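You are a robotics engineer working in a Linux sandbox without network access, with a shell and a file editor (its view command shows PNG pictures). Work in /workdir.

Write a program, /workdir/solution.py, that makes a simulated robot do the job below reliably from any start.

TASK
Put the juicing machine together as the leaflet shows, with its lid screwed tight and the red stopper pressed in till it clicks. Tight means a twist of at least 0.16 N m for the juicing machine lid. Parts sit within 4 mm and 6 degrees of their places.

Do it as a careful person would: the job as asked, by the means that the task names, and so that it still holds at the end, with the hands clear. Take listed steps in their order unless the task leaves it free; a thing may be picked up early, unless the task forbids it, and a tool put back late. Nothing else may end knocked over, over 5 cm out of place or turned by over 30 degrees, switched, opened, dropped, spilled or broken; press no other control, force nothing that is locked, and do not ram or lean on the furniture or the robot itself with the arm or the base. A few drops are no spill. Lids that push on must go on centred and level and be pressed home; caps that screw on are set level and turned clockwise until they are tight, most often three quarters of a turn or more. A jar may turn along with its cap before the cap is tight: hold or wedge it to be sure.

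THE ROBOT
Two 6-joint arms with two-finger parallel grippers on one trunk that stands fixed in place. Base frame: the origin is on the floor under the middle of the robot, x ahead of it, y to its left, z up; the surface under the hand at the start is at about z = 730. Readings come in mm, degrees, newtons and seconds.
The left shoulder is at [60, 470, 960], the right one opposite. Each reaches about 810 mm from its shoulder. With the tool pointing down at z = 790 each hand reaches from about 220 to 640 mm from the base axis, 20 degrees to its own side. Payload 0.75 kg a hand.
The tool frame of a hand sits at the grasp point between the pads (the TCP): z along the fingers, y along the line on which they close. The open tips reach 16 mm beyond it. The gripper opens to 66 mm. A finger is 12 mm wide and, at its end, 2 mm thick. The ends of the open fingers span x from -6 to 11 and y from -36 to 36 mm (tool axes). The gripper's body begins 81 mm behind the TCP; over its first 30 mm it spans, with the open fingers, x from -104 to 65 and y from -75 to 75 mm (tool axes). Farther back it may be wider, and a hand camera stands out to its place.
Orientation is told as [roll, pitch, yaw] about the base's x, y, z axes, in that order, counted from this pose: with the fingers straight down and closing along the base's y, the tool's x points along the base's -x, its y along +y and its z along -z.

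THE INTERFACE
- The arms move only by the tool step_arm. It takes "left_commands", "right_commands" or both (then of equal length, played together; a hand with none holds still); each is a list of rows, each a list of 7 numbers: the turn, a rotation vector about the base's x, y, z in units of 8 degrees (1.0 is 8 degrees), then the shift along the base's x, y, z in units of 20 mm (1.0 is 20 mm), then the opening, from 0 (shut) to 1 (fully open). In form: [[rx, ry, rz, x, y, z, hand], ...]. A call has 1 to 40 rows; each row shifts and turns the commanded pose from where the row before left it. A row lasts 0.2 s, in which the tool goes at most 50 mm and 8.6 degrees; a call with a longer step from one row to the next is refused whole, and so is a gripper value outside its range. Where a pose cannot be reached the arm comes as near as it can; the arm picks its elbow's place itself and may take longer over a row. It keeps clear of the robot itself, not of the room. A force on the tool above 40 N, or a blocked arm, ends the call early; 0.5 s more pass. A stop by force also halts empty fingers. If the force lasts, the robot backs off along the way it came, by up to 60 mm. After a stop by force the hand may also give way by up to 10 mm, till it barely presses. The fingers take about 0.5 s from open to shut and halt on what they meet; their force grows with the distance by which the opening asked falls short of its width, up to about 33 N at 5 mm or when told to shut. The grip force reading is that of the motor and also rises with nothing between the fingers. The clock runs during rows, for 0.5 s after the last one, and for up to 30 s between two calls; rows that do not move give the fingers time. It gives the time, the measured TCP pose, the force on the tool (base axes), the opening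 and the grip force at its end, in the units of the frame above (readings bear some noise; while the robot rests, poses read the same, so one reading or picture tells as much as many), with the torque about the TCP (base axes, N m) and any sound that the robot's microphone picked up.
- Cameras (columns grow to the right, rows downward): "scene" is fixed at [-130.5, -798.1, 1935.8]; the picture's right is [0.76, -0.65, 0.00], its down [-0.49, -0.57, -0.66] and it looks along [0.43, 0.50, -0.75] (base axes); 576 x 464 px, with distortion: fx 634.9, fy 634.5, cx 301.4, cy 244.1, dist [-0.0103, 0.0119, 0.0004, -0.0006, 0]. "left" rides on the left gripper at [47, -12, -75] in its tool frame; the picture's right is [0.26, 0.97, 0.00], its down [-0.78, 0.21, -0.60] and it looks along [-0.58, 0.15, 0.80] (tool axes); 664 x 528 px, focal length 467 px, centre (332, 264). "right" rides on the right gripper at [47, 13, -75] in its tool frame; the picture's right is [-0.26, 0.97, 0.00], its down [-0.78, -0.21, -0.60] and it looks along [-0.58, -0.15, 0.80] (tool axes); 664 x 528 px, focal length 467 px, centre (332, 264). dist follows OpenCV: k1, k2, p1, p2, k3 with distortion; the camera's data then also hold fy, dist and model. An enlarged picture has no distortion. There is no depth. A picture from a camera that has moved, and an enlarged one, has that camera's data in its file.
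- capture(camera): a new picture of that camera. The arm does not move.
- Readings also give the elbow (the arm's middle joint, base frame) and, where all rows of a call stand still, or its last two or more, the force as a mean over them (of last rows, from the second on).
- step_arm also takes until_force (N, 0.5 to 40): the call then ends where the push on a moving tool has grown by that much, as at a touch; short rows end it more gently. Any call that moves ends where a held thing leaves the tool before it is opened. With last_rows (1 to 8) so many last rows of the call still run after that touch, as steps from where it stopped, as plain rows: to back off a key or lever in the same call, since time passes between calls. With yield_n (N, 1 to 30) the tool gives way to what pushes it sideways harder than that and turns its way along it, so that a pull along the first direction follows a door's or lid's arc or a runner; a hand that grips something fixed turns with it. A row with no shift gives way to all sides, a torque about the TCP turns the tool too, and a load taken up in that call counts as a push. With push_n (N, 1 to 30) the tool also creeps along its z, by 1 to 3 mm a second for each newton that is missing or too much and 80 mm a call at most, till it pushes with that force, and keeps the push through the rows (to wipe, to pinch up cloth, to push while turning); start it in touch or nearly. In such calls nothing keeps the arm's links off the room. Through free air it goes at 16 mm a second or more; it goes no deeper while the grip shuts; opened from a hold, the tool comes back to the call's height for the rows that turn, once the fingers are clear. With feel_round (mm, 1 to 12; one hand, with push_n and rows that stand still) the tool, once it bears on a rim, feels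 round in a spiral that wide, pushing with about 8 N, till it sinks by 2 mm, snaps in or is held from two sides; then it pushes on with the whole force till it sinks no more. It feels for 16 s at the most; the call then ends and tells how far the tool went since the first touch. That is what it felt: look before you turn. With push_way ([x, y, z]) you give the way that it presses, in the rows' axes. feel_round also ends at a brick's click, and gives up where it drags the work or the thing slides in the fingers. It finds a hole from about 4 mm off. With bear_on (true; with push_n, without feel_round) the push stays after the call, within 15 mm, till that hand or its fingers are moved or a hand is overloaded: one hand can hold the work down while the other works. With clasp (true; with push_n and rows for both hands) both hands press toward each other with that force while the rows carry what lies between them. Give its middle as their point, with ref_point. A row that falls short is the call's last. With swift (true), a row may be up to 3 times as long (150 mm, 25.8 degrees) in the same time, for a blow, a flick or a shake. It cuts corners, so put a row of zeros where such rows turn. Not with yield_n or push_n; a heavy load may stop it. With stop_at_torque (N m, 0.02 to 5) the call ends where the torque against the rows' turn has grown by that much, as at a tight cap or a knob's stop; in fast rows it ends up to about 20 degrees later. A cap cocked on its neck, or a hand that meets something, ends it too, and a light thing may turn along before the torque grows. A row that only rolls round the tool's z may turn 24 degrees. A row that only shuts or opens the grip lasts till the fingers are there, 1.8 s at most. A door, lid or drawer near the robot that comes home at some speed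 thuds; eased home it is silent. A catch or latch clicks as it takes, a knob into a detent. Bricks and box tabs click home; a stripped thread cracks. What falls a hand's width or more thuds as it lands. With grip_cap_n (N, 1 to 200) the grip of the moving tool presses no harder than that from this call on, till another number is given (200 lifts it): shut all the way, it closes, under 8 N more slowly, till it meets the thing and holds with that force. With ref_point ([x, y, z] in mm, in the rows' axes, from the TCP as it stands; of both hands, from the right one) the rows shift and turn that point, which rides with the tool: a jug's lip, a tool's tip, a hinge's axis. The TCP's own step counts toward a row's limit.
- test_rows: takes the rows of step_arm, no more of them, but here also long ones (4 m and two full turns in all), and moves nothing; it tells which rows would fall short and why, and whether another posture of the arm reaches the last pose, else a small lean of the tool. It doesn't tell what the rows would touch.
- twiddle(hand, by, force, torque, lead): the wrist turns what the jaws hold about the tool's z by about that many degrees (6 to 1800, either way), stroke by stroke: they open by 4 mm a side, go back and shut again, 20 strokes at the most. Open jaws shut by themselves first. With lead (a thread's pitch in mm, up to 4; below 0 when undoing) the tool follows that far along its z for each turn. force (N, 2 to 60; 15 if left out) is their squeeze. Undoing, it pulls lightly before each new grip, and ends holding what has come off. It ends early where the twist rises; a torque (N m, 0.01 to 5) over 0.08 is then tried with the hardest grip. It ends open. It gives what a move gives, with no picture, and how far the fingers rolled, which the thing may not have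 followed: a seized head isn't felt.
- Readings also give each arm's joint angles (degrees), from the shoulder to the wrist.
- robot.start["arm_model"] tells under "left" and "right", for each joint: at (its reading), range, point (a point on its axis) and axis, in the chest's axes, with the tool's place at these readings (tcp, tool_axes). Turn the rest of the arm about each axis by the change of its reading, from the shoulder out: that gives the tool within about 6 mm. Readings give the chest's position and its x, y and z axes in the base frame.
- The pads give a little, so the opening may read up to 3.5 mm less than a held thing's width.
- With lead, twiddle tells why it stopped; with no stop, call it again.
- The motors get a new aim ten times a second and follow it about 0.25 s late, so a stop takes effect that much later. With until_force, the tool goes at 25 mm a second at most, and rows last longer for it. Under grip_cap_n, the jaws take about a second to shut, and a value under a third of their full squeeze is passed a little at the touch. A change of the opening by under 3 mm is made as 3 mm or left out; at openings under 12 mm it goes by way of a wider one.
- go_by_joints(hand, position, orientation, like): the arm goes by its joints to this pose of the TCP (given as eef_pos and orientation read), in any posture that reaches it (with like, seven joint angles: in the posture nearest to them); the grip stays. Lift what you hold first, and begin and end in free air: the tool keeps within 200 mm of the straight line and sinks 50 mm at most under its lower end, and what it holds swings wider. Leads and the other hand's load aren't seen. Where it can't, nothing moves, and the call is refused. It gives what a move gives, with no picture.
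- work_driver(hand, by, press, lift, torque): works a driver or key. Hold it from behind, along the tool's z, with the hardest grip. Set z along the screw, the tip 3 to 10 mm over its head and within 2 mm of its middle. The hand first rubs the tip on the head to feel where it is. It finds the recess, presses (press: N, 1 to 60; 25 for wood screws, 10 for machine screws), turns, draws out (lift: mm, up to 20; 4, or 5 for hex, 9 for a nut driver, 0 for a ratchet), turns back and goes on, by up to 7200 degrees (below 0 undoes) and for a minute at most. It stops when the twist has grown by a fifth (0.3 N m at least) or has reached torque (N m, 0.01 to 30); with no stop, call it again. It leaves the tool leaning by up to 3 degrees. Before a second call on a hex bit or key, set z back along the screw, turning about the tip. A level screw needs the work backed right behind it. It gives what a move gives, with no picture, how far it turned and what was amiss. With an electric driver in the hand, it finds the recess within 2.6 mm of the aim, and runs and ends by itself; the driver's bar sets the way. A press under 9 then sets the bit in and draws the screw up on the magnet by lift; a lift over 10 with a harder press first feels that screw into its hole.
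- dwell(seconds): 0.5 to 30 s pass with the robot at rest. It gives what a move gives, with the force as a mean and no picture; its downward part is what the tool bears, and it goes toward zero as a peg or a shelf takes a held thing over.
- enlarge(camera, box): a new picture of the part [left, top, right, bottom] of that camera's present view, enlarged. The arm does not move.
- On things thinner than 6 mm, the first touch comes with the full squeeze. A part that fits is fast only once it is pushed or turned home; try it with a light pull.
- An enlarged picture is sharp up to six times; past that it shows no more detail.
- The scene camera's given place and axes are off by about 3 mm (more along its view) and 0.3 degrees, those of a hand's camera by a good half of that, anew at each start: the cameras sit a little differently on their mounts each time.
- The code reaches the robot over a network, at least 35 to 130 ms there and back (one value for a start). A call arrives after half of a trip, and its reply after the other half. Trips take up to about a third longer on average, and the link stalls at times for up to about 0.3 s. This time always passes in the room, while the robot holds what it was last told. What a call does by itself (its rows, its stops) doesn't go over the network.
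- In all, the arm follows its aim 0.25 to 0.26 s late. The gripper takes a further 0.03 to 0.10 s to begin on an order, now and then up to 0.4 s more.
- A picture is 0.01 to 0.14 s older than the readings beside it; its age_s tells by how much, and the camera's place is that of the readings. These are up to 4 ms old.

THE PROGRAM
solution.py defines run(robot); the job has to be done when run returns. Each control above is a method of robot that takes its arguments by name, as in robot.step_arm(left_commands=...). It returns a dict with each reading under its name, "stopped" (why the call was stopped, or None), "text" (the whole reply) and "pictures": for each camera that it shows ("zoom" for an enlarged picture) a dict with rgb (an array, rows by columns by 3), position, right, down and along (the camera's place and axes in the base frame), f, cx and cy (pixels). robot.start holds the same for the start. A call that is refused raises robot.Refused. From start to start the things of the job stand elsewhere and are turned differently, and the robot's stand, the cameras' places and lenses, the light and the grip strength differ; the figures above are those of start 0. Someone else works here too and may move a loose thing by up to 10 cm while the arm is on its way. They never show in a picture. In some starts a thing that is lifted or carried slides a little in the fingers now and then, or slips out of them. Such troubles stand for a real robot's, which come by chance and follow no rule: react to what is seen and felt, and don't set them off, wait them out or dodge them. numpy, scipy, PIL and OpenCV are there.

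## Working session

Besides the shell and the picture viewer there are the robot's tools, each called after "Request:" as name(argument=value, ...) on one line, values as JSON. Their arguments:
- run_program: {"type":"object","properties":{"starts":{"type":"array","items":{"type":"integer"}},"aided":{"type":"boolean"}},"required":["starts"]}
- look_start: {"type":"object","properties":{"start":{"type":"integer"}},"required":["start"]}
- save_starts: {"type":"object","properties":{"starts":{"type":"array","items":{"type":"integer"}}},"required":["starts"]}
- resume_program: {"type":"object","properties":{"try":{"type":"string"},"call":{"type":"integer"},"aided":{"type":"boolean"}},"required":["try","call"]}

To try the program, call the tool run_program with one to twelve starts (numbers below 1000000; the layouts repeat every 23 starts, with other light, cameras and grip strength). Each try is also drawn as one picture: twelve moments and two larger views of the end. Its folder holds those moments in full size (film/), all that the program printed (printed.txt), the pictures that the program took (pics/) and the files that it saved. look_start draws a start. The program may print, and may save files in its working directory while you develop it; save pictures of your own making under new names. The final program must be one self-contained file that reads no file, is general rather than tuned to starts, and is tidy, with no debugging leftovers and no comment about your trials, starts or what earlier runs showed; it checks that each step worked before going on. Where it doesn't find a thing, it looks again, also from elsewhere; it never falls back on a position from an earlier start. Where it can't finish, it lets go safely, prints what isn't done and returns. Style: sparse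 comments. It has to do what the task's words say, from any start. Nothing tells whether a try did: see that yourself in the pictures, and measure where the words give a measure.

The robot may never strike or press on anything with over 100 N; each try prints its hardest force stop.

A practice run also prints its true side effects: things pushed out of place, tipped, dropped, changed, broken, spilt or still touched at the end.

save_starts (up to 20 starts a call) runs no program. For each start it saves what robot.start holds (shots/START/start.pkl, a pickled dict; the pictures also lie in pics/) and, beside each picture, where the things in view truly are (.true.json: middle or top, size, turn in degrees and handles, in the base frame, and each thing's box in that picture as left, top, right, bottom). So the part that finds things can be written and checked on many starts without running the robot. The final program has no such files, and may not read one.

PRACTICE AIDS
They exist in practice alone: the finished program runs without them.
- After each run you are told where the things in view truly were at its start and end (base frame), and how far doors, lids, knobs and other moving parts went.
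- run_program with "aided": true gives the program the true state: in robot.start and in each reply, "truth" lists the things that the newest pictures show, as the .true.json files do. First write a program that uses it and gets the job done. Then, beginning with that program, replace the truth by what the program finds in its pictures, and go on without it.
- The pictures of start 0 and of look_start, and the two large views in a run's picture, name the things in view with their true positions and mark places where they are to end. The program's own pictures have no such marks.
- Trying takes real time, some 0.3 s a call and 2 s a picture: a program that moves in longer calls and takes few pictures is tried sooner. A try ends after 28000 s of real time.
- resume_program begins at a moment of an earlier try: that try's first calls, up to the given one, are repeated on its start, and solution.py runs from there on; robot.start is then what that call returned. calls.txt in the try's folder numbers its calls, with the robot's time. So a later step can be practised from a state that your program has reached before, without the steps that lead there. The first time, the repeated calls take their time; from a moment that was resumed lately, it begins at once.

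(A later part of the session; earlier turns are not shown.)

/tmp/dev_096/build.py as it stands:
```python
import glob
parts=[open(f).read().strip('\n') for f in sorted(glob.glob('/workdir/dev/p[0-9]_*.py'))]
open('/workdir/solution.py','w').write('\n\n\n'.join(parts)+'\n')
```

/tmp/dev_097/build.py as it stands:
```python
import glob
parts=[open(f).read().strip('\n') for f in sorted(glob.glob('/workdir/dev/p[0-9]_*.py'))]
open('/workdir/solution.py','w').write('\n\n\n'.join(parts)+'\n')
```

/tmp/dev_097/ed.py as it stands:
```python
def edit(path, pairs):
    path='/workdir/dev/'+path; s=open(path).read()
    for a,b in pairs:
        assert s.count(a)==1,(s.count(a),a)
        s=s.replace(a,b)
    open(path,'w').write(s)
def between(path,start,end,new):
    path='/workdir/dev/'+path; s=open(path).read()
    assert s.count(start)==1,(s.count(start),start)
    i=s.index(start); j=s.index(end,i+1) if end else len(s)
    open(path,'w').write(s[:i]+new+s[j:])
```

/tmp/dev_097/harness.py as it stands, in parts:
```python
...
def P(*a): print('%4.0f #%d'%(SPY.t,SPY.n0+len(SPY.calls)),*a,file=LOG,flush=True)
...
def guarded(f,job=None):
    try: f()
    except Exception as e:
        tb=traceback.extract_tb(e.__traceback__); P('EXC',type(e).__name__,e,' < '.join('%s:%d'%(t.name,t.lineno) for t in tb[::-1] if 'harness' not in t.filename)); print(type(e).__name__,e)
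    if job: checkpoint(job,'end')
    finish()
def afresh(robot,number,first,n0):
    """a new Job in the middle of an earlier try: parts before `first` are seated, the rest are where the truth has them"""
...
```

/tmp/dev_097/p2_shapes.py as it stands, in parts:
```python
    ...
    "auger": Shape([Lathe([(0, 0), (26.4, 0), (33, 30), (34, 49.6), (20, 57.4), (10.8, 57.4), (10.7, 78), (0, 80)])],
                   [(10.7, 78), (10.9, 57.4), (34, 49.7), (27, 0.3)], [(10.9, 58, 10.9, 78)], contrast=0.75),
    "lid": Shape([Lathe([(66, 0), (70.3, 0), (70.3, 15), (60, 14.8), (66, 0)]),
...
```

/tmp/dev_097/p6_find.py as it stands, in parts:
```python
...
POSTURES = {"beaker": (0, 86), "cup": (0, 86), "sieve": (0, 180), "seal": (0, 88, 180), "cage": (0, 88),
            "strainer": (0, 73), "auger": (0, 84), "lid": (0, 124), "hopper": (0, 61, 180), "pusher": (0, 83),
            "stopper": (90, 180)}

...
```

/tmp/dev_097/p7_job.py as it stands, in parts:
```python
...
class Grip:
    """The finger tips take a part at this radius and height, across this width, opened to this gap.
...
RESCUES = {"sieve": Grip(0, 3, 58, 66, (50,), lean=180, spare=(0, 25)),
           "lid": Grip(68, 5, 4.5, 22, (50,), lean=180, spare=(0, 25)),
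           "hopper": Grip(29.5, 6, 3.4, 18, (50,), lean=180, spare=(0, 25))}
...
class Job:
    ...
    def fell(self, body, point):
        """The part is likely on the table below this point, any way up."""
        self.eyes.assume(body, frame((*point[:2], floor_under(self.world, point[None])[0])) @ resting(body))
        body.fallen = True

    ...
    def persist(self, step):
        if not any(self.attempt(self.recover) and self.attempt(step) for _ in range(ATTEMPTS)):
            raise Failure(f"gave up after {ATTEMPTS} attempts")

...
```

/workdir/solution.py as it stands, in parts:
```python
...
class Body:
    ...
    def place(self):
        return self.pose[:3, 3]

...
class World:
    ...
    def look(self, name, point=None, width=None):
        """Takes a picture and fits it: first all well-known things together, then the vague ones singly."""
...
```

View /tmp/a.png

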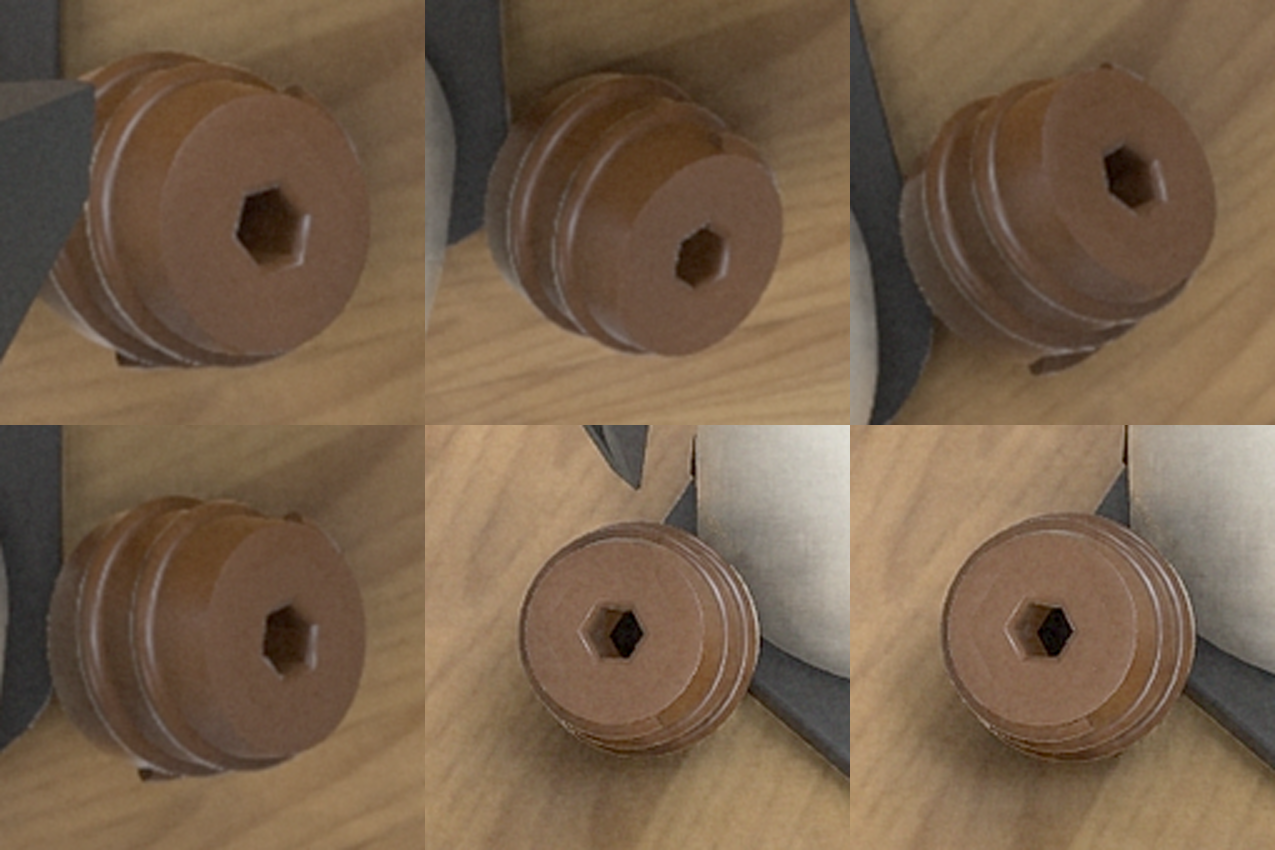

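```bash
cd /workdir/dev && python3 - <<'E'
from ed import edit
edit('p6_find.py',[('''"strainer": (0, 73), "auger": (0, 84), "lid": (0, 124), "hopper": (0, 61, 180), "pusher": (0, 83),
            "stopper": (90, 180)}''','''"strainer": (0, 73), "auger": (0, 84, 129), "lid": (0, 124), "hopper": (0, 61, 180),
            "pusher": (0, 83), "stopper": (90, 180)}''')])
edit('p2_shapes.py',[('''                   [(10.7, 78), (10.9, 57.4), (34, 49.7), (27, 0.3)], [(10.9, 58, 10.9, 78)], contrast=0.75),''',
'''                   [(10.7, 78), (10.9, 57.4), (34, 49.7), (27, 0.3), (8.5, 0)], [(10.9, 58, 10.9, 78)], contrast=0.75),''')])
edit('p7_job.py',[('''           "lid": Grip(68, 5, 4.5''','''           "auger": Grip(0, 8, 57, 66, (50, 65), lean=180, spare=(0, 25)),
           "lid": Grip(68, 5, 4.5''')])
E
cat > r7.py <<'E'
"""practice only: goes on in an unaided try just after a drop"""
import sys; sys.path.insert(0,'/workdir/dev')
from harness import *
def run(robot):
    job=afresh(robot,269,'auger',575)
    def go():
        b=job.things['auger']; at=job.arms['left'].place.copy(); P('AT',at)
        for _ in range(2):
            for n in ('scene','left','right'): job.world.look(n)
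        job.fell(b,at); devlib.ATTEMPTS=3
        job.persist(job.next_part)
    guarded(go,job)
E
cp r7.py ../solution.py; grep -n "class Shape" -A62 p1_geometry.py
```

```text
192:class Shape:
193-    """Solids, and the edges that show in pictures: rings, straight lines and outlines of cones.
194-
195-    A ring is (radius, height[, x, y[, from angle, to angle]]), a cone (r0, z0, r1, z1[, x, y]).
196-    The contrast is below one for clear and glossy things, whose edges show only in part.
197-    """
198-
199-    def __init__(self, solids, rings=(), cones=(), lines=(), contrast=1.0):
200-        self.solids, self.contrast = solids, contrast
201-        self.rings = [tuple(ring) + (0, 0, 0, 360)[len(ring) - 2:] for ring in rings]
202-        self.cones = [tuple(cone) + (0, 0)[len(cone) - 4:] for cone in cones]
203-        self.lines = [np.array(line[i:i + 2], float) for line in lines for i in range(len(line) - 1)]
204-        self.corners = np.concatenate([solid.corners() for solid in solids])
205-        self.middle = (self.corners.min(0) + self.corners.max(0)) / 2
206-        self.size = np.linalg.norm(self.corners - self.middle, axis=1).max()
207-        self.height = self.corners[:, 2].max()
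208-        self.radius = np.hypot(*self.corners[:, :2].T).max()
209-        self.skins = {}
210-
211-    def edges(self, eye, step):
212-        """Points about one step apart on all edges seen from the eye, with tangents and edge numbers."""
213-        pieces = []
214-        for radius, z, x, y, first, last in self.rings:
215-            count = max(int((last - first) * DEG * radius / step), int((last - first) / 24), 2)
216-            angle = (first + (np.arange(count) + 0.5) / count * (last - first)) * DEG
217-            cos, sin = np.cos(angle), np.sin(angle)
218-            pieces.append((np.stack([x + radius * cos, y + radius * sin, z + 0 * cos], 1),
219-                           np.stack([-sin, cos, 0 * cos], 1)))
220-        lines = list(self.lines)
221-        for r0, z0, r1, z1, x, y in self.cones:
222-            away = eye[:2] - (x, y)
223-            ratio = (r0 + (r1 - r0) / (z1 - z0) * (eye[2] - z0)) / max(norm(away), 1e-6)
224-            for side in (-1, 1):
225-                angle = bearing(away) + side * np.arccos(np.clip(ratio, -1, 1)) / DEG
226-                ends = np.array([polar(r0, angle, z0), polar(r1, angle, z1)]) + (x, y, 0)
227-                lines.append(ends if abs(ratio) < 0.97 else ends[[0, 0]])
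228-        for start, end in lines:
229-            count = int(norm(end - start) / step)
230-            along = (np.arange(count)[:, None] + 0.5) / max(count, 1)
231-            pieces.append((start + along * (end - start), np.tile(unit(end - start), (count, 1))))
232-        numbers = np.concatenate([np.full(len(piece[0]), i) for i, piece in enumerate(pieces)])
233-        return np.concatenate([p[0] for p in pieces]), np.concatenate([p[1] for p in pieces]), numbers
234-
235-    def hides(self, pose, eye, points, slack=2.5):
236-        """Which of the points this shape hides from the eye."""
237-        back = inverse(pose)
238-        eye = carry(back, eye)
239-        rays = carry(back, points) - eye
240-        length = np.linalg.norm(rays, axis=1)
241-        along = np.clip(rays @ (self.middle - eye) / length ** 2, 0, 1)
242-        near = np.linalg.norm(eye + along[:, None] * rays - self.middle, axis=1) < self.size + 5
243-        hidden = np.zeros(len(points), bool)
244-        if near.any():
245-            for solid in self.solids:
246-                if solid.opaque:
247-                    hidden[near] |= solid.hides(eye, rays[near], 1 - slack / length[near])
248-        return hidden
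249-
250-    def skin(self, step):
251-        """Points about one step apart all over the surface."""
252-        if step not in self.skins:
253-            points = np.concatenate([solid.skin(step) for solid in self.solids])
254-            self.skins[step] = points[np.unique(np.round(points / (0.8 * step)), axis=0, return_index=True)[1]]
```

Request:
save_starts(starts=[269])

```text
shots/269: start.pkl, pics/000_scene.true.json, pics/000_right.true.json, pics/000_left.true.json
```

Request:
resume_program(try="098_start269", call=575, aided=true)

```text
start 269: the program ran to its end; ended at 677 s after 69 calls; force stops 0; side effects: slow auger is still touched; picture: runs/100_start269/film.png
truly, at the start (base frame, mm): juicing machine base middle [498.0, 96.0, 823.0], turned -94.0 degrees; pulp cup middle [520.0, -315.0, 782.0], turned -90.0 degrees; juice beaker middle [520.0, -115.0, 782.0], turned -90.0 degrees; froth sieve middle [435.0, -215.0, 750.0], turned -90.0 degrees; juicing bowl middle [615.0, 504.0, 777.0], turned -87.0 degrees; shaft seal middle [323.0, -215.0, 740.0], turned 109.0 degrees; wiper cage middle [645.0, -140.0, 766.0], turned -90.0 degrees; strainer basket middle [645.0, -290.0, 772.0], turned -90.0 degrees; juicing auger middle [528.0, 365.0, 775.0], turned -179.0 degrees; feed hopper middle [651.0, 350.0, 757.0], turned -87.0 degrees; food pusher middle [422.0, 360.0, 780.0], turned -87.0 degrees; juicing machine lid middle [448.0, 504.0, 775.0], turned -87.0 degrees; spout stopper middle [448.0, -143.0, 746.0], turned -103.0 degrees; juicing machine fittings tray middle [545.0, -215.0, 734.0], turned -90.0 degrees
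truly, at the end (base frame, mm): juicing machine base middle [329.0, 60.0, 823.0], turned -93.0 degrees; pulp cup middle [269.0, 134.0, 789.0], turned -131.0 degrees; juice beaker middle [262.0, -10.0, 788.0], turned -134.0 degrees; froth sieve middle [263.0, -9.0, 825.0], turned 109.0 degrees; juicing bowl middle [350.0, 60.0, 912.0], turned -93.0 degrees; strainer basket middle [369.0, 58.0, 912.0], turned -45.0 degrees; juicing auger middle [425.0, 159.0, 764.0], turned 146.0 degrees; feed hopper middle [651.0, 350.0, 757.0], turned -87.0 degrees; food pusher middle [422.0, 360.0, 780.0], turned -87.0 degrees; juicing machine lid middle [448.0, 504.0, 775.0], turned -87.0 degrees; spout stopper middle [450.0, -144.0, 746.0], turned -13.0 degrees; juicing machine parts tray middle [544.0, 435.0, 734.0], turned -87.0 degrees; juicing machine fittings tray middle [545.0, -215.0, 734.0], turned -90.0 degrees
Failure gave up after 3 attempts
```

```bash
cd /workdir && cut -c1-260 runs/100_start269/log.txt | head -120
```

```text
 588 #576 AT [ 475.9  212.3 1013.4]
 588 #577     look scene base:41 beake:19 cup:46 sieve:41 bowl:59 cage:12 strai:25 left:45 right:74 lid:58 hoppe:71 pushe:54
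 588 #578     look left base:40 cup:58 bowl:71 cage:9 strai:42 left:72 right:55
 588 #579     look right base:52 cup:31 bowl:54 cage:6 strai:32 hoppe:48 pushe:95 left:53 right:63
 588 #580     look scene base:42 beake:48 cup:41 sieve:43 bowl:57 cage:5 strai:25 lid:58 hoppe:72 pushe:52 left:44 right:72
 588 #581     look left base:42 cup:60 bowl:73 cage:12 strai:44 left:73 right:56
 588 #582     look right base:53 cup:32 bowl:54 cage:6 strai:33 hoppe:46 pushe:99 left:53 right:63
 588 #582 INSTALL auger
 588 #582  INSPECT auger
 592 #583    jaws 66.0 -> 65.9 0.0
 597 #585     look left base:0 pushe:0 left:0 right:0 auger?0
 597 #586   refind auger 1.00 [423. 157. 763.] tilt 132 shares [0.56 0.68] ev [(0.36, 0.82), (0.63, 1.0)] n [88, 88] | true [424.0, 159.0, 764.0] 132
 603 #588     look left base:42 cup:64 bowl:56 cage:3 strai:4 left:75 right:56 auger:67
 606 #590     look left base:45 cup:62 bowl:74 seal:60 cage:19 strai:46 pushe:53 left:43 right:34 auger:50
 606 #590   SPOT auger 0.52 ev 0.41/1.00 [423. 159. 762.] tilt 133 miss 2 true tilt 132 
 606 #590  choose auger cost inf z at pick [-0.   -0.54  0.84] put [-0.98  0.   -0.17] [378.  58. 960.]
 606 #590  MOVE auger
 606 #590  choose auger cost inf z at pick [-0.   -0.54  0.84] put [-0.98 -0.04 -0.17] [311. 330. 800.]
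 606 #590  choose auger cost inf z at pick [-0.   -0.54  0.84]
 606 #590  choose auger cost inf z at pick [-0.   -0.54  0.84] put [-0.98 -0.04 -0.17] [ 461. -300.  805.]
 606 #590  choose auger cost inf z at pick [-0.   -0.54  0.84]
 606 #590  choose auger cost inf z at pick [-0.   -0.93  0.38] put [-0.91 -0.04  0.42] [310. 330. 733.]
 606 #590  choose auger cost 8.6 z at pick [-0.2   0.03 -0.98]
 606 #590  choose auger cost inf z at pick [-0.   -0.93  0.38] put [-0.91 -0.04  0.42] [ 460. -300.  738.]
 606 #590  choose auger cost inf z at pick [-0.   -0.93  0.38]
 612 #591  PICK left auger
 612 #591  APPROACH left auger
 615 #593     look left base:45 cup:6 cage:4 strai:0 right:47 auger:70
 615 #594     look scene base:39 cup:56 cage:0 auger:71 pushe:72 left:44
 615 #594   free auger 0.71 in base [ 50.4 102.5] z 61.0 | true in base [ 52.2 103.8] z [-33. 100.] tilt 132 yaw -121
 616 #595    jaws 66 -> 65.9 0.2
 620 #598    reach left [ 1.6 -0.6  1.1] [-0.1 -0.5 -0.1]
 620 #599     look left base:41 cup:29 auger:69 right:55
 620 #600     look scene base:38 cup:57 cage:0 auger:73 pushe:77 left:65
 620 #600   free auger 0.73 in base [ 50.4 102.5] z 61.1 | true in base [ 52.2 103.8] z [-33. 100.] tilt 132 yaw -121
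 624 #602    reach left [0.4 0.1 1.2] [ 0.5  0.2 -0.2]
 625 #603    jaws 0 -> 62.4 30.3
 625 #603 SAY setback: the fingers missed the auger pick:340 < move:657 < bring:745 < install:823 < next_part:883 < attempt:872
 627 #605    jaws 66.0 -> 65.9 0.0
 629 #606 INSTALL auger
 629 #606  INSPECT auger
 632 #608     look left base:40 cup:77 bowl:56 cage:4 strai:6 left:70 right:48 auger:61
 632 #609   refind auger 1.00 [422. 158. 763.] tilt 133 shares [0.65 0.68] ev [(0.5, 1.0), (0.61, 1.0)] n [105, 90] | true [424.0, 159.0, 764.0] 132
 637 #611     look left base:39 cup:73 bowl:56 cage:1 strai:4 left:77 right:53 auger:72
 637 #612     look left base:38 cup:74 bowl:57 cage:1 strai:4 left:77 right:53 auger:71
 637 #612   SPOT auger 0.61 ev 0.49/1.00 [423. 158. 763.] tilt 132 miss 2 true tilt 132 
 637 #612  choose auger cost inf z at pick [-0.01 -0.53  0.85] put [-0.98  0.01 -0.17] [378.  58. 959.]
 637 #612  MOVE auger
 637 #612  choose auger cost inf z at pick [-0.01 -0.53  0.85] put [-0.98 -0.04 -0.17] [311. 330. 800.]
 637 #612  choose auger cost inf z at pick [-0.01 -0.53  0.85]
 637 #612  choose auger cost inf z at pick [-0.01 -0.53  0.85] put [-0.98 -0.04 -0.17] [ 461. -300.  805.]
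 637 #612  choose auger cost inf z at pick [-0.01 -0.53  0.85]
 637 #612  choose auger cost inf z at pick [-0.01 -0.92  0.39] put [-0.91 -0.03  0.42] [310. 330. 733.]
 637 #612  choose auger cost 9.1 z at pick [-0.2   0.02 -0.98]
 637 #612  choose auger cost inf z at pick [-0.01 -0.92  0.39] put [-0.91 -0.03  0.42] [ 460. -300.  738.]
 637 #612  choose auger cost inf z at pick [-0.01 -0.92  0.39]
 641 #613  PICK left auger
 641 #613  APPROACH left auger
 643 #615     look left base:47 cup:8 cage:7 strai:0 right:51 auger:71
 643 #616     look scene base:41 cup:57 cage:0 auger:73 pushe:80 left:74
 643 #616   free auger 0.73 in base [ 50.5 102.4] z 60.6 | true in base [ 52.2 103.8] z [-33. 100.] tilt 132 yaw -121
 645 #617    jaws 66 -> 65.9 0.0
 647 #619    reach left [ 1.2 -0.2  0.8] [-0.2 -0.9  0.4]
 647 #620     look left base:40 auger:72 right:49
 647 #621     look scene base:39 cup:56 cage:0 auger:73 pushe:80 left:74
 647 #621   free auger 0.73 in base [ 50.5 102.4] z 60.7 | true in base [ 52.2 103.8] z [-33. 100.] tilt 132 yaw -121
 650 #623    reach left [-0.2  0.3 -0.5] [ 0.1  0.3 -0.3]
 652 #624    jaws 0 -> 62.9 30.2
 652 #624 SAY setback: the fingers missed the auger pick:340 < move:657 < bring:745 < install:823 < next_part:883 < attempt:872
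 654 #626    jaws 66.0 -> 65.9 0.1
 656 #627 INSTALL auger
 656 #627  INSPECT auger
 658 #629     look left base:43 cup:75 bowl:63 cage:4 strai:8 left:69 right:48 auger:64
 658 #630   refind auger 1.00 [423. 159. 763.] tilt 133 shares [0.69 0.66] ev [(0.52, 1.0), (0.62, 1.0)] n [105, 90] | true [425.0, 159.0, 764.0] 132
 664 #632     look left base:39 cup:76 bowl:52 cage:1 strai:5 left:76 right:53 auger:66
 664 #633     look left base:39 cup:80 bowl:54 cage:1 strai:3 left:78 right:52 auger:67
 664 #633   SPOT auger 0.57 ev 0.48/1.00 [423. 159. 763.] tilt 132 miss 3 true tilt 132 
 664 #633  choose auger cost inf z at pick [-0.   -0.53  0.85] put [-0.98  0.01 -0.17] [378.  58. 959.]
 664 #633  MOVE auger
 664 #633  choose auger cost inf z at pick [-0.   -0.53  0.85] put [-0.98 -0.03 -0.17] [311. 330. 800.]
 664 #633  choose auger cost inf z at pick [-0.   -0.53  0.85]
 664 #633  choose auger cost inf z at pick [-0.   -0.53  0.85] put [-0.98 -0.03 -0.17] [ 461. -300.  805.]
 664 #633  choose auger cost inf z at pick [-0.   -0.53  0.85]
 664 #633  choose auger cost inf z at pick [-0.01 -0.92  0.39] put [-0.91 -0.03  0.42] [310. 330. 733.]
 664 #633  choose auger cost 8.8 z at pick [-0.2   0.02 -0.98]
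 664 #633  choose auger cost inf z at pick [-0.01 -0.92  0.39] put [-0.91 -0.03  0.42] [ 460. -300.  738.]
 664 #633  choose auger cost inf z at pick [-0.01 -0.92  0.39]
 667 #634  PICK left auger
 667 #634  APPROACH left auger
 670 #636     look left base:47 cup:20 cage:6 strai:0 right:48 auger:73
 670 #637     look scene base:42 cup:51 cage:0 auger:72 pushe:81 left:75
 670 #637   free auger 0.73 in base [ 50.9 102.7] z 60.9 | true in base [ 53.2 103.9] z [-33. 100.] tilt 132 yaw -121
 671 #638    jaws 66 -> 65.9 0.1
 673 #640    reach left [-0.  -0.3  0. ] [ 0.1  0.2 -0.1]
 673 #641     look left base:39 auger:74 right:52
 673 #642     look scene base:40 cup:52 cage:0 auger:71 pushe:81 left:74
 673 #642   free auger 0.74 in base [ 51.  102.7] z 61.0 | true in base [ 53.2 103.9] z [-33. 100.] tilt 132 yaw -121
 676 #643    reach left [ 0.2 -0.3  2.2] [-0.   0.2 -0. ]
 677 #644    jaws 0 -> 62.9 30.3
 677 #644 SAY setback: the fingers missed the auger pick:340 < move:657 < bring:745 < install:823 < next_part:883 < attempt:872
 677 #644 EXC Failure gave up after 3 attempts persist:880 < go:11
 677 #644 CHECKPOINT end
 677 #644 cpu 26 mem 289
```

```bash
cd /workdir/dev && python3 - <<'E'
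from ed import edit
edit('p6_find.py',[('(0, 84, 129)','(0, 84, 131)')])
edit('p7_job.py',[('Grip(0, 8, 57, 66,','Grip(0, 7, 60, 66,')])
E
```

```text
(no output)
```

Request:
resume_program(try="098_start269", call=575, aided=true)

```text
start 269: the program ran to its end; ended at 734 s after 108 calls; force stops 0; side effects: none; picture: runs/101_start269/film.png
truly, at the start (base frame, mm): juicing machine base middle [498.0, 96.0, 823.0], turned -94.0 degrees; pulp cup middle [520.0, -315.0, 782.0], turned -90.0 degrees; juice beaker middle [520.0, -115.0, 782.0], turned -90.0 degrees; froth sieve middle [435.0, -215.0, 750.0], turned -90.0 degrees; juicing bowl middle [615.0, 504.0, 777.0], turned -87.0 degrees; shaft seal middle [323.0, -215.0, 740.0], turned 109.0 degrees; wiper cage middle [645.0, -140.0, 766.0], turned -90.0 degrees; strainer basket middle [645.0, -290.0, 772.0], turned -90.0 degrees; juicing auger middle [528.0, 365.0, 775.0], turned -179.0 degrees; feed hopper middle [651.0, 350.0, 757.0], turned -87.0 degrees; food pusher middle [422.0, 360.0, 780.0], turned -87.0 degrees; juicing machine lid middle [448.0, 504.0, 775.0], turned -87.0 degrees; spout stopper middle [448.0, -143.0, 746.0], turned -103.0 degrees; juicing machine fittings tray middle [545.0, -215.0, 734.0], turned -90.0 degrees
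truly, at the end (base frame, mm): juicing machine base middle [329.0, 60.0, 823.0], turned -93.0 degrees; pulp cup middle [269.0, 134.0, 789.0], turned -131.0 degrees; juice beaker middle [262.0, -10.0, 788.0], turned -134.0 degrees; froth sieve middle [263.0, -9.0, 825.0], turned 109.0 degrees; juicing bowl middle [350.0, 60.0, 912.0], turned -93.0 degrees; strainer basket middle [369.0, 58.0, 912.0], turned -45.0 degrees; juicing auger middle [369.0, 58.0, 929.0], turned -157.0 degrees; feed hopper middle [651.0, 350.0, 757.0], turned -87.0 degrees; food pusher middle [422.0, 360.0, 780.0], turned -87.0 degrees; juicing machine lid middle [448.0, 504.0, 775.0], turned -87.0 degrees; spout stopper middle [450.0, -144.0, 746.0], turned -13.0 degrees; juicing machine fittings tray middle [545.0, -215.0, 734.0], turned -90.0 degrees
```

```bash
cd /workdir && grep -v "  look\|nudge\|reach" runs/101_start269/log.txt | cut -c1-200 | head -70
```

```text
 588 #576 AT [ 475.9  212.3 1013.4]
 588 #582 INSTALL auger
 588 #582  INSPECT auger
 592 #583    jaws 66.0 -> 65.9 0.1
 597 #586   refind auger 1.00 [425. 158. 762.] tilt 134 shares [0.57 0.64] ev [(0.38, 0.82), (0.64, 1.0)] n [87, 88] | true [424.0, 159.0, 764.0] 132
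 606 #590   SPOT auger 0.55 ev 0.41/1.00 [423. 158. 762.] tilt 133 miss 2 true tilt 132 
 606 #590  choose auger cost inf z at pick [-0.01 -0.55  0.84] put [-0.98  0.05 -0.17] [378.  57. 960.]
 606 #590  MOVE auger
 606 #590  choose auger cost inf z at pick [-0.01 -0.55  0.84] put [-0.98  0.01 -0.17] [311. 330. 800.]
 606 #590  choose auger cost inf z at pick [-0.01 -0.55  0.84]
 606 #590  choose auger cost inf z at pick [-0.01 -0.55  0.84] put [-0.98  0.01 -0.17] [ 461. -300.  805.]
 606 #590  choose auger cost inf z at pick [-0.01 -0.55  0.84]
 606 #590  choose auger cost inf z at pick [-0.01 -0.93  0.37] put [-0.91  0.01  0.42] [310. 330. 732.]
 606 #590  choose auger cost 9.4 z at pick [-0.2   0.04 -0.98]
 606 #590  choose auger cost inf z at pick [-0.01 -0.93  0.37] put [-0.91  0.01  0.42] [ 460. -300.  737.]
 606 #590  choose auger cost inf z at pick [-0.01 -0.93  0.37]
 612 #591  PICK left auger
 612 #591  APPROACH left auger
 615 #594   free auger 0.72 in base [ 50.6 102.5] z 60.9 | true in base [ 52.2 103.8] z [-33. 100.] tilt 132 yaw -121
 616 #595    jaws 66 -> 65.9 0.1
 618 #598   free auger 0.66 in base [ 50.6 102.6] z 61.1 | true in base [ 52.2 103.8] z [-33. 100.] tilt 132 yaw -121
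 622 #600    jaws 0 -> 62.4 30.1
 624 #603   held auger 0.76 in base [ 50.3 105.5] z 88.3 F [ 1.4 -1.3 -4.7] | true in base [ 53.1 105.9] z [ -6. 127.] tilt 133 yaw -122
 624 #603  SET_ASIDE left
 636 #607   held auger 0.78 in base [-77.3 268. ] z 63.0 F [-0.6 -0.3 -0.3] | true in base [-77.5 267.3] z [ 17. 116.] tilt 85 yaw 145
 645 #614  RELEASE left
 646 #615    jaws 66 -> 65.9 0.1
 648 #616  INSPECT auger
 654 #619   refind auger 1.00 [297. 331. 764.] tilt 83 shares [0.43 0.52] ev [(0.36, 1.0), (0.35, 1.0)] n [126, 106] | true [300.0, 332.0, 765.0] 81
 659 #622   SPOT auger 0.40 ev 0.36/1.00 [296. 332. 766.] tilt 81 miss 4 true tilt 81 
 662 #625   refind auger 1.00 [297. 331. 764.] tilt 81 shares [0.43 0.59] ev [(0.29, 1.0), (0.36, 1.0)] n [83, 106] | true [300.0, 332.0, 765.0] 81
 671 #629   SPOT auger 0.37 ev 0.31/1.00 [297. 332. 765.] tilt 81 miss 4 true tilt 81 
 675 #632   refind auger 1.00 [297. 331. 764.] tilt 82 shares [0.39 0.58] ev [(0.29, 1.0), (0.38, 1.0)] n [91, 112] | true [300.0, 332.0, 765.0] 81
 681 #635   SPOT auger 0.40 ev 0.37/1.00 [296. 332. 765.] tilt 81 miss 4 true tilt 81 
 681 #635  choose auger cost 22.9 z at pick [ 0.24 -0.69 -0.68] put [-0.42 -0.41 -0.81] [371.  63. 966.]
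 681 #635  WATCH right auger
 684 #636    jaws 66.0 -> 65.9 0.1
 687 #638  PICK left auger
 687 #638  APPROACH left auger
 691 #641   free auger 0.65 in base [-80.8 271.3] z 29.2 | true in base [-80.7 270.1] z [-17.  87.] tilt 81 yaw 153
 692 #642    jaws 40 -> 40.0 0.1
 694 #645   free auger 0.80 in base [-80.3 271.2] z 28.8 | true in base [-80.7 270.1] z [-17.  87.] tilt 81 yaw 153
 698 #647    jaws 0 -> 21.3 30.7
 700 #650   held auger 0.88 in base [-83.5 270.9] z 55.2 F [ 1.2  0.5 -5.7] | true in base [-83.7 270. ] z [  9. 114.] tilt 81 yaw 153
 700 #650  LOWER left
 708 #654   held auger 0.74 in base [-4.6  8.1] z 242.8 off 9.9 z 82.8 tilt 1.0 F [-3.1  3.2 -2.9] | true in base [-1.9  8.9] z [241. 323.] tilt 1 yaw -70
 714 #660   held auger 0.83 in base [0.1 0.3] z 192.7 off 0.9 z 32.7 tilt 1.1 F [-1.  -0.3 -3.9] | true in base [2.5 0.1] z [192. 273.] tilt 1 yaw -69
 729 #678   held auger 0.88 in base [ 0.4 -0.5] z 159.8 off 0.8 z -0.2 tilt 0.3 F [ 2.6 -0.7  0.4] | true in base [2.5 0.1] z [159. 239.] tilt 0 yaw -64
 729 #678  RELEASE left
 731 #679    jaws 40 -> 40.0 0.1
 733 #680  LOCATE auger
 733 #683   free auger 0.84 in base [ 0.4 -0.5] z 159.8 off 0.6 z -0.2 tilt 0.2 | true in base [2.5 0.1] z [159. 239.] tilt 0 yaw -64
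 733 #683   TRUTH auger: true in base [2.5 0.1] z [159. 239.] tilt 0 yaw -64;
 733 #683 CHECKPOINT auger
 733 #683 CHECKPOINT end
 733 #683 cpu 30 mem 298
```

View /workdir/runs/101_start269/film.png

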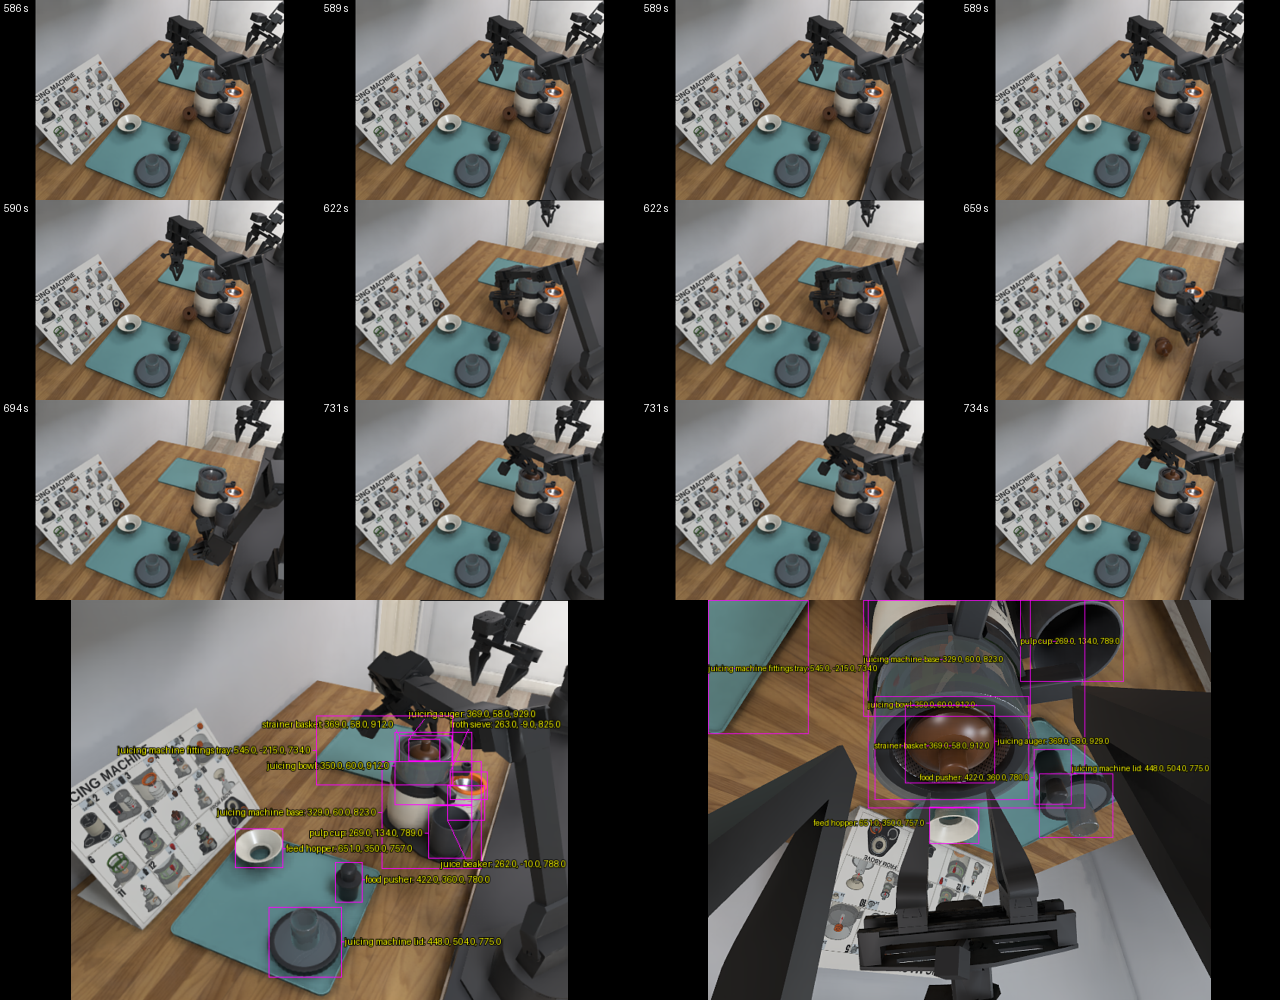

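```bash
cd /workdir/dev && python3 - <<'E'
from ed import edit
edit('p6_find.py',[('(0, 84, 131)','(0, 82, 131)')])
E
cd /workdir && python3 dev/build.py && awk 'length>120' solution.py | head; grep -n "open(\|pickle\|truth\|/workdir\|import " solution.py | head -20; python3 -c "import solution; print('imports')" && cp solution.py /tmp/solution_102.py && rm -rf /tmp/dev_102 && cp -r dev /tmp/dev_102; diff /tmp/solution_098.py solution.py
```

```text
8:from contextlib import suppress
9:from itertools import product
11:import cv2
12:import numpy as np
13:from scipy.sparse.csgraph import dijkstra
14:from scipy.spatial import ConvexHull, cKDTree
15:from scipy.spatial.transform import Rotation
imports
329c329
<                    [(10.7, 78), (10.9, 57.4), (34, 49.7), (27, 0.3)], [(10.9, 58, 10.9, 78)], contrast=0.75),
---
>                    [(10.7, 78), (10.9, 57.4), (34, 49.7), (27, 0.3), (8.5, 0)], [(10.9, 58, 10.9, 78)], contrast=0.75),
1090,1091c1090,1091
<             "strainer": (0, 73), "auger": (0, 84), "lid": (0, 124), "hopper": (0, 61, 180), "pusher": (0, 83),
<             "stopper": (90, 180)}
---
>             "strainer": (0, 73), "auger": (0, 82, 131), "lid": (0, 124), "hopper": (0, 61, 180),
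>             "pusher": (0, 83), "stopper": (90, 180)}
1317a1318
>            "auger": Grip(0, 7, 60, 66, (50, 65), lean=180, spare=(0, 25)),
```

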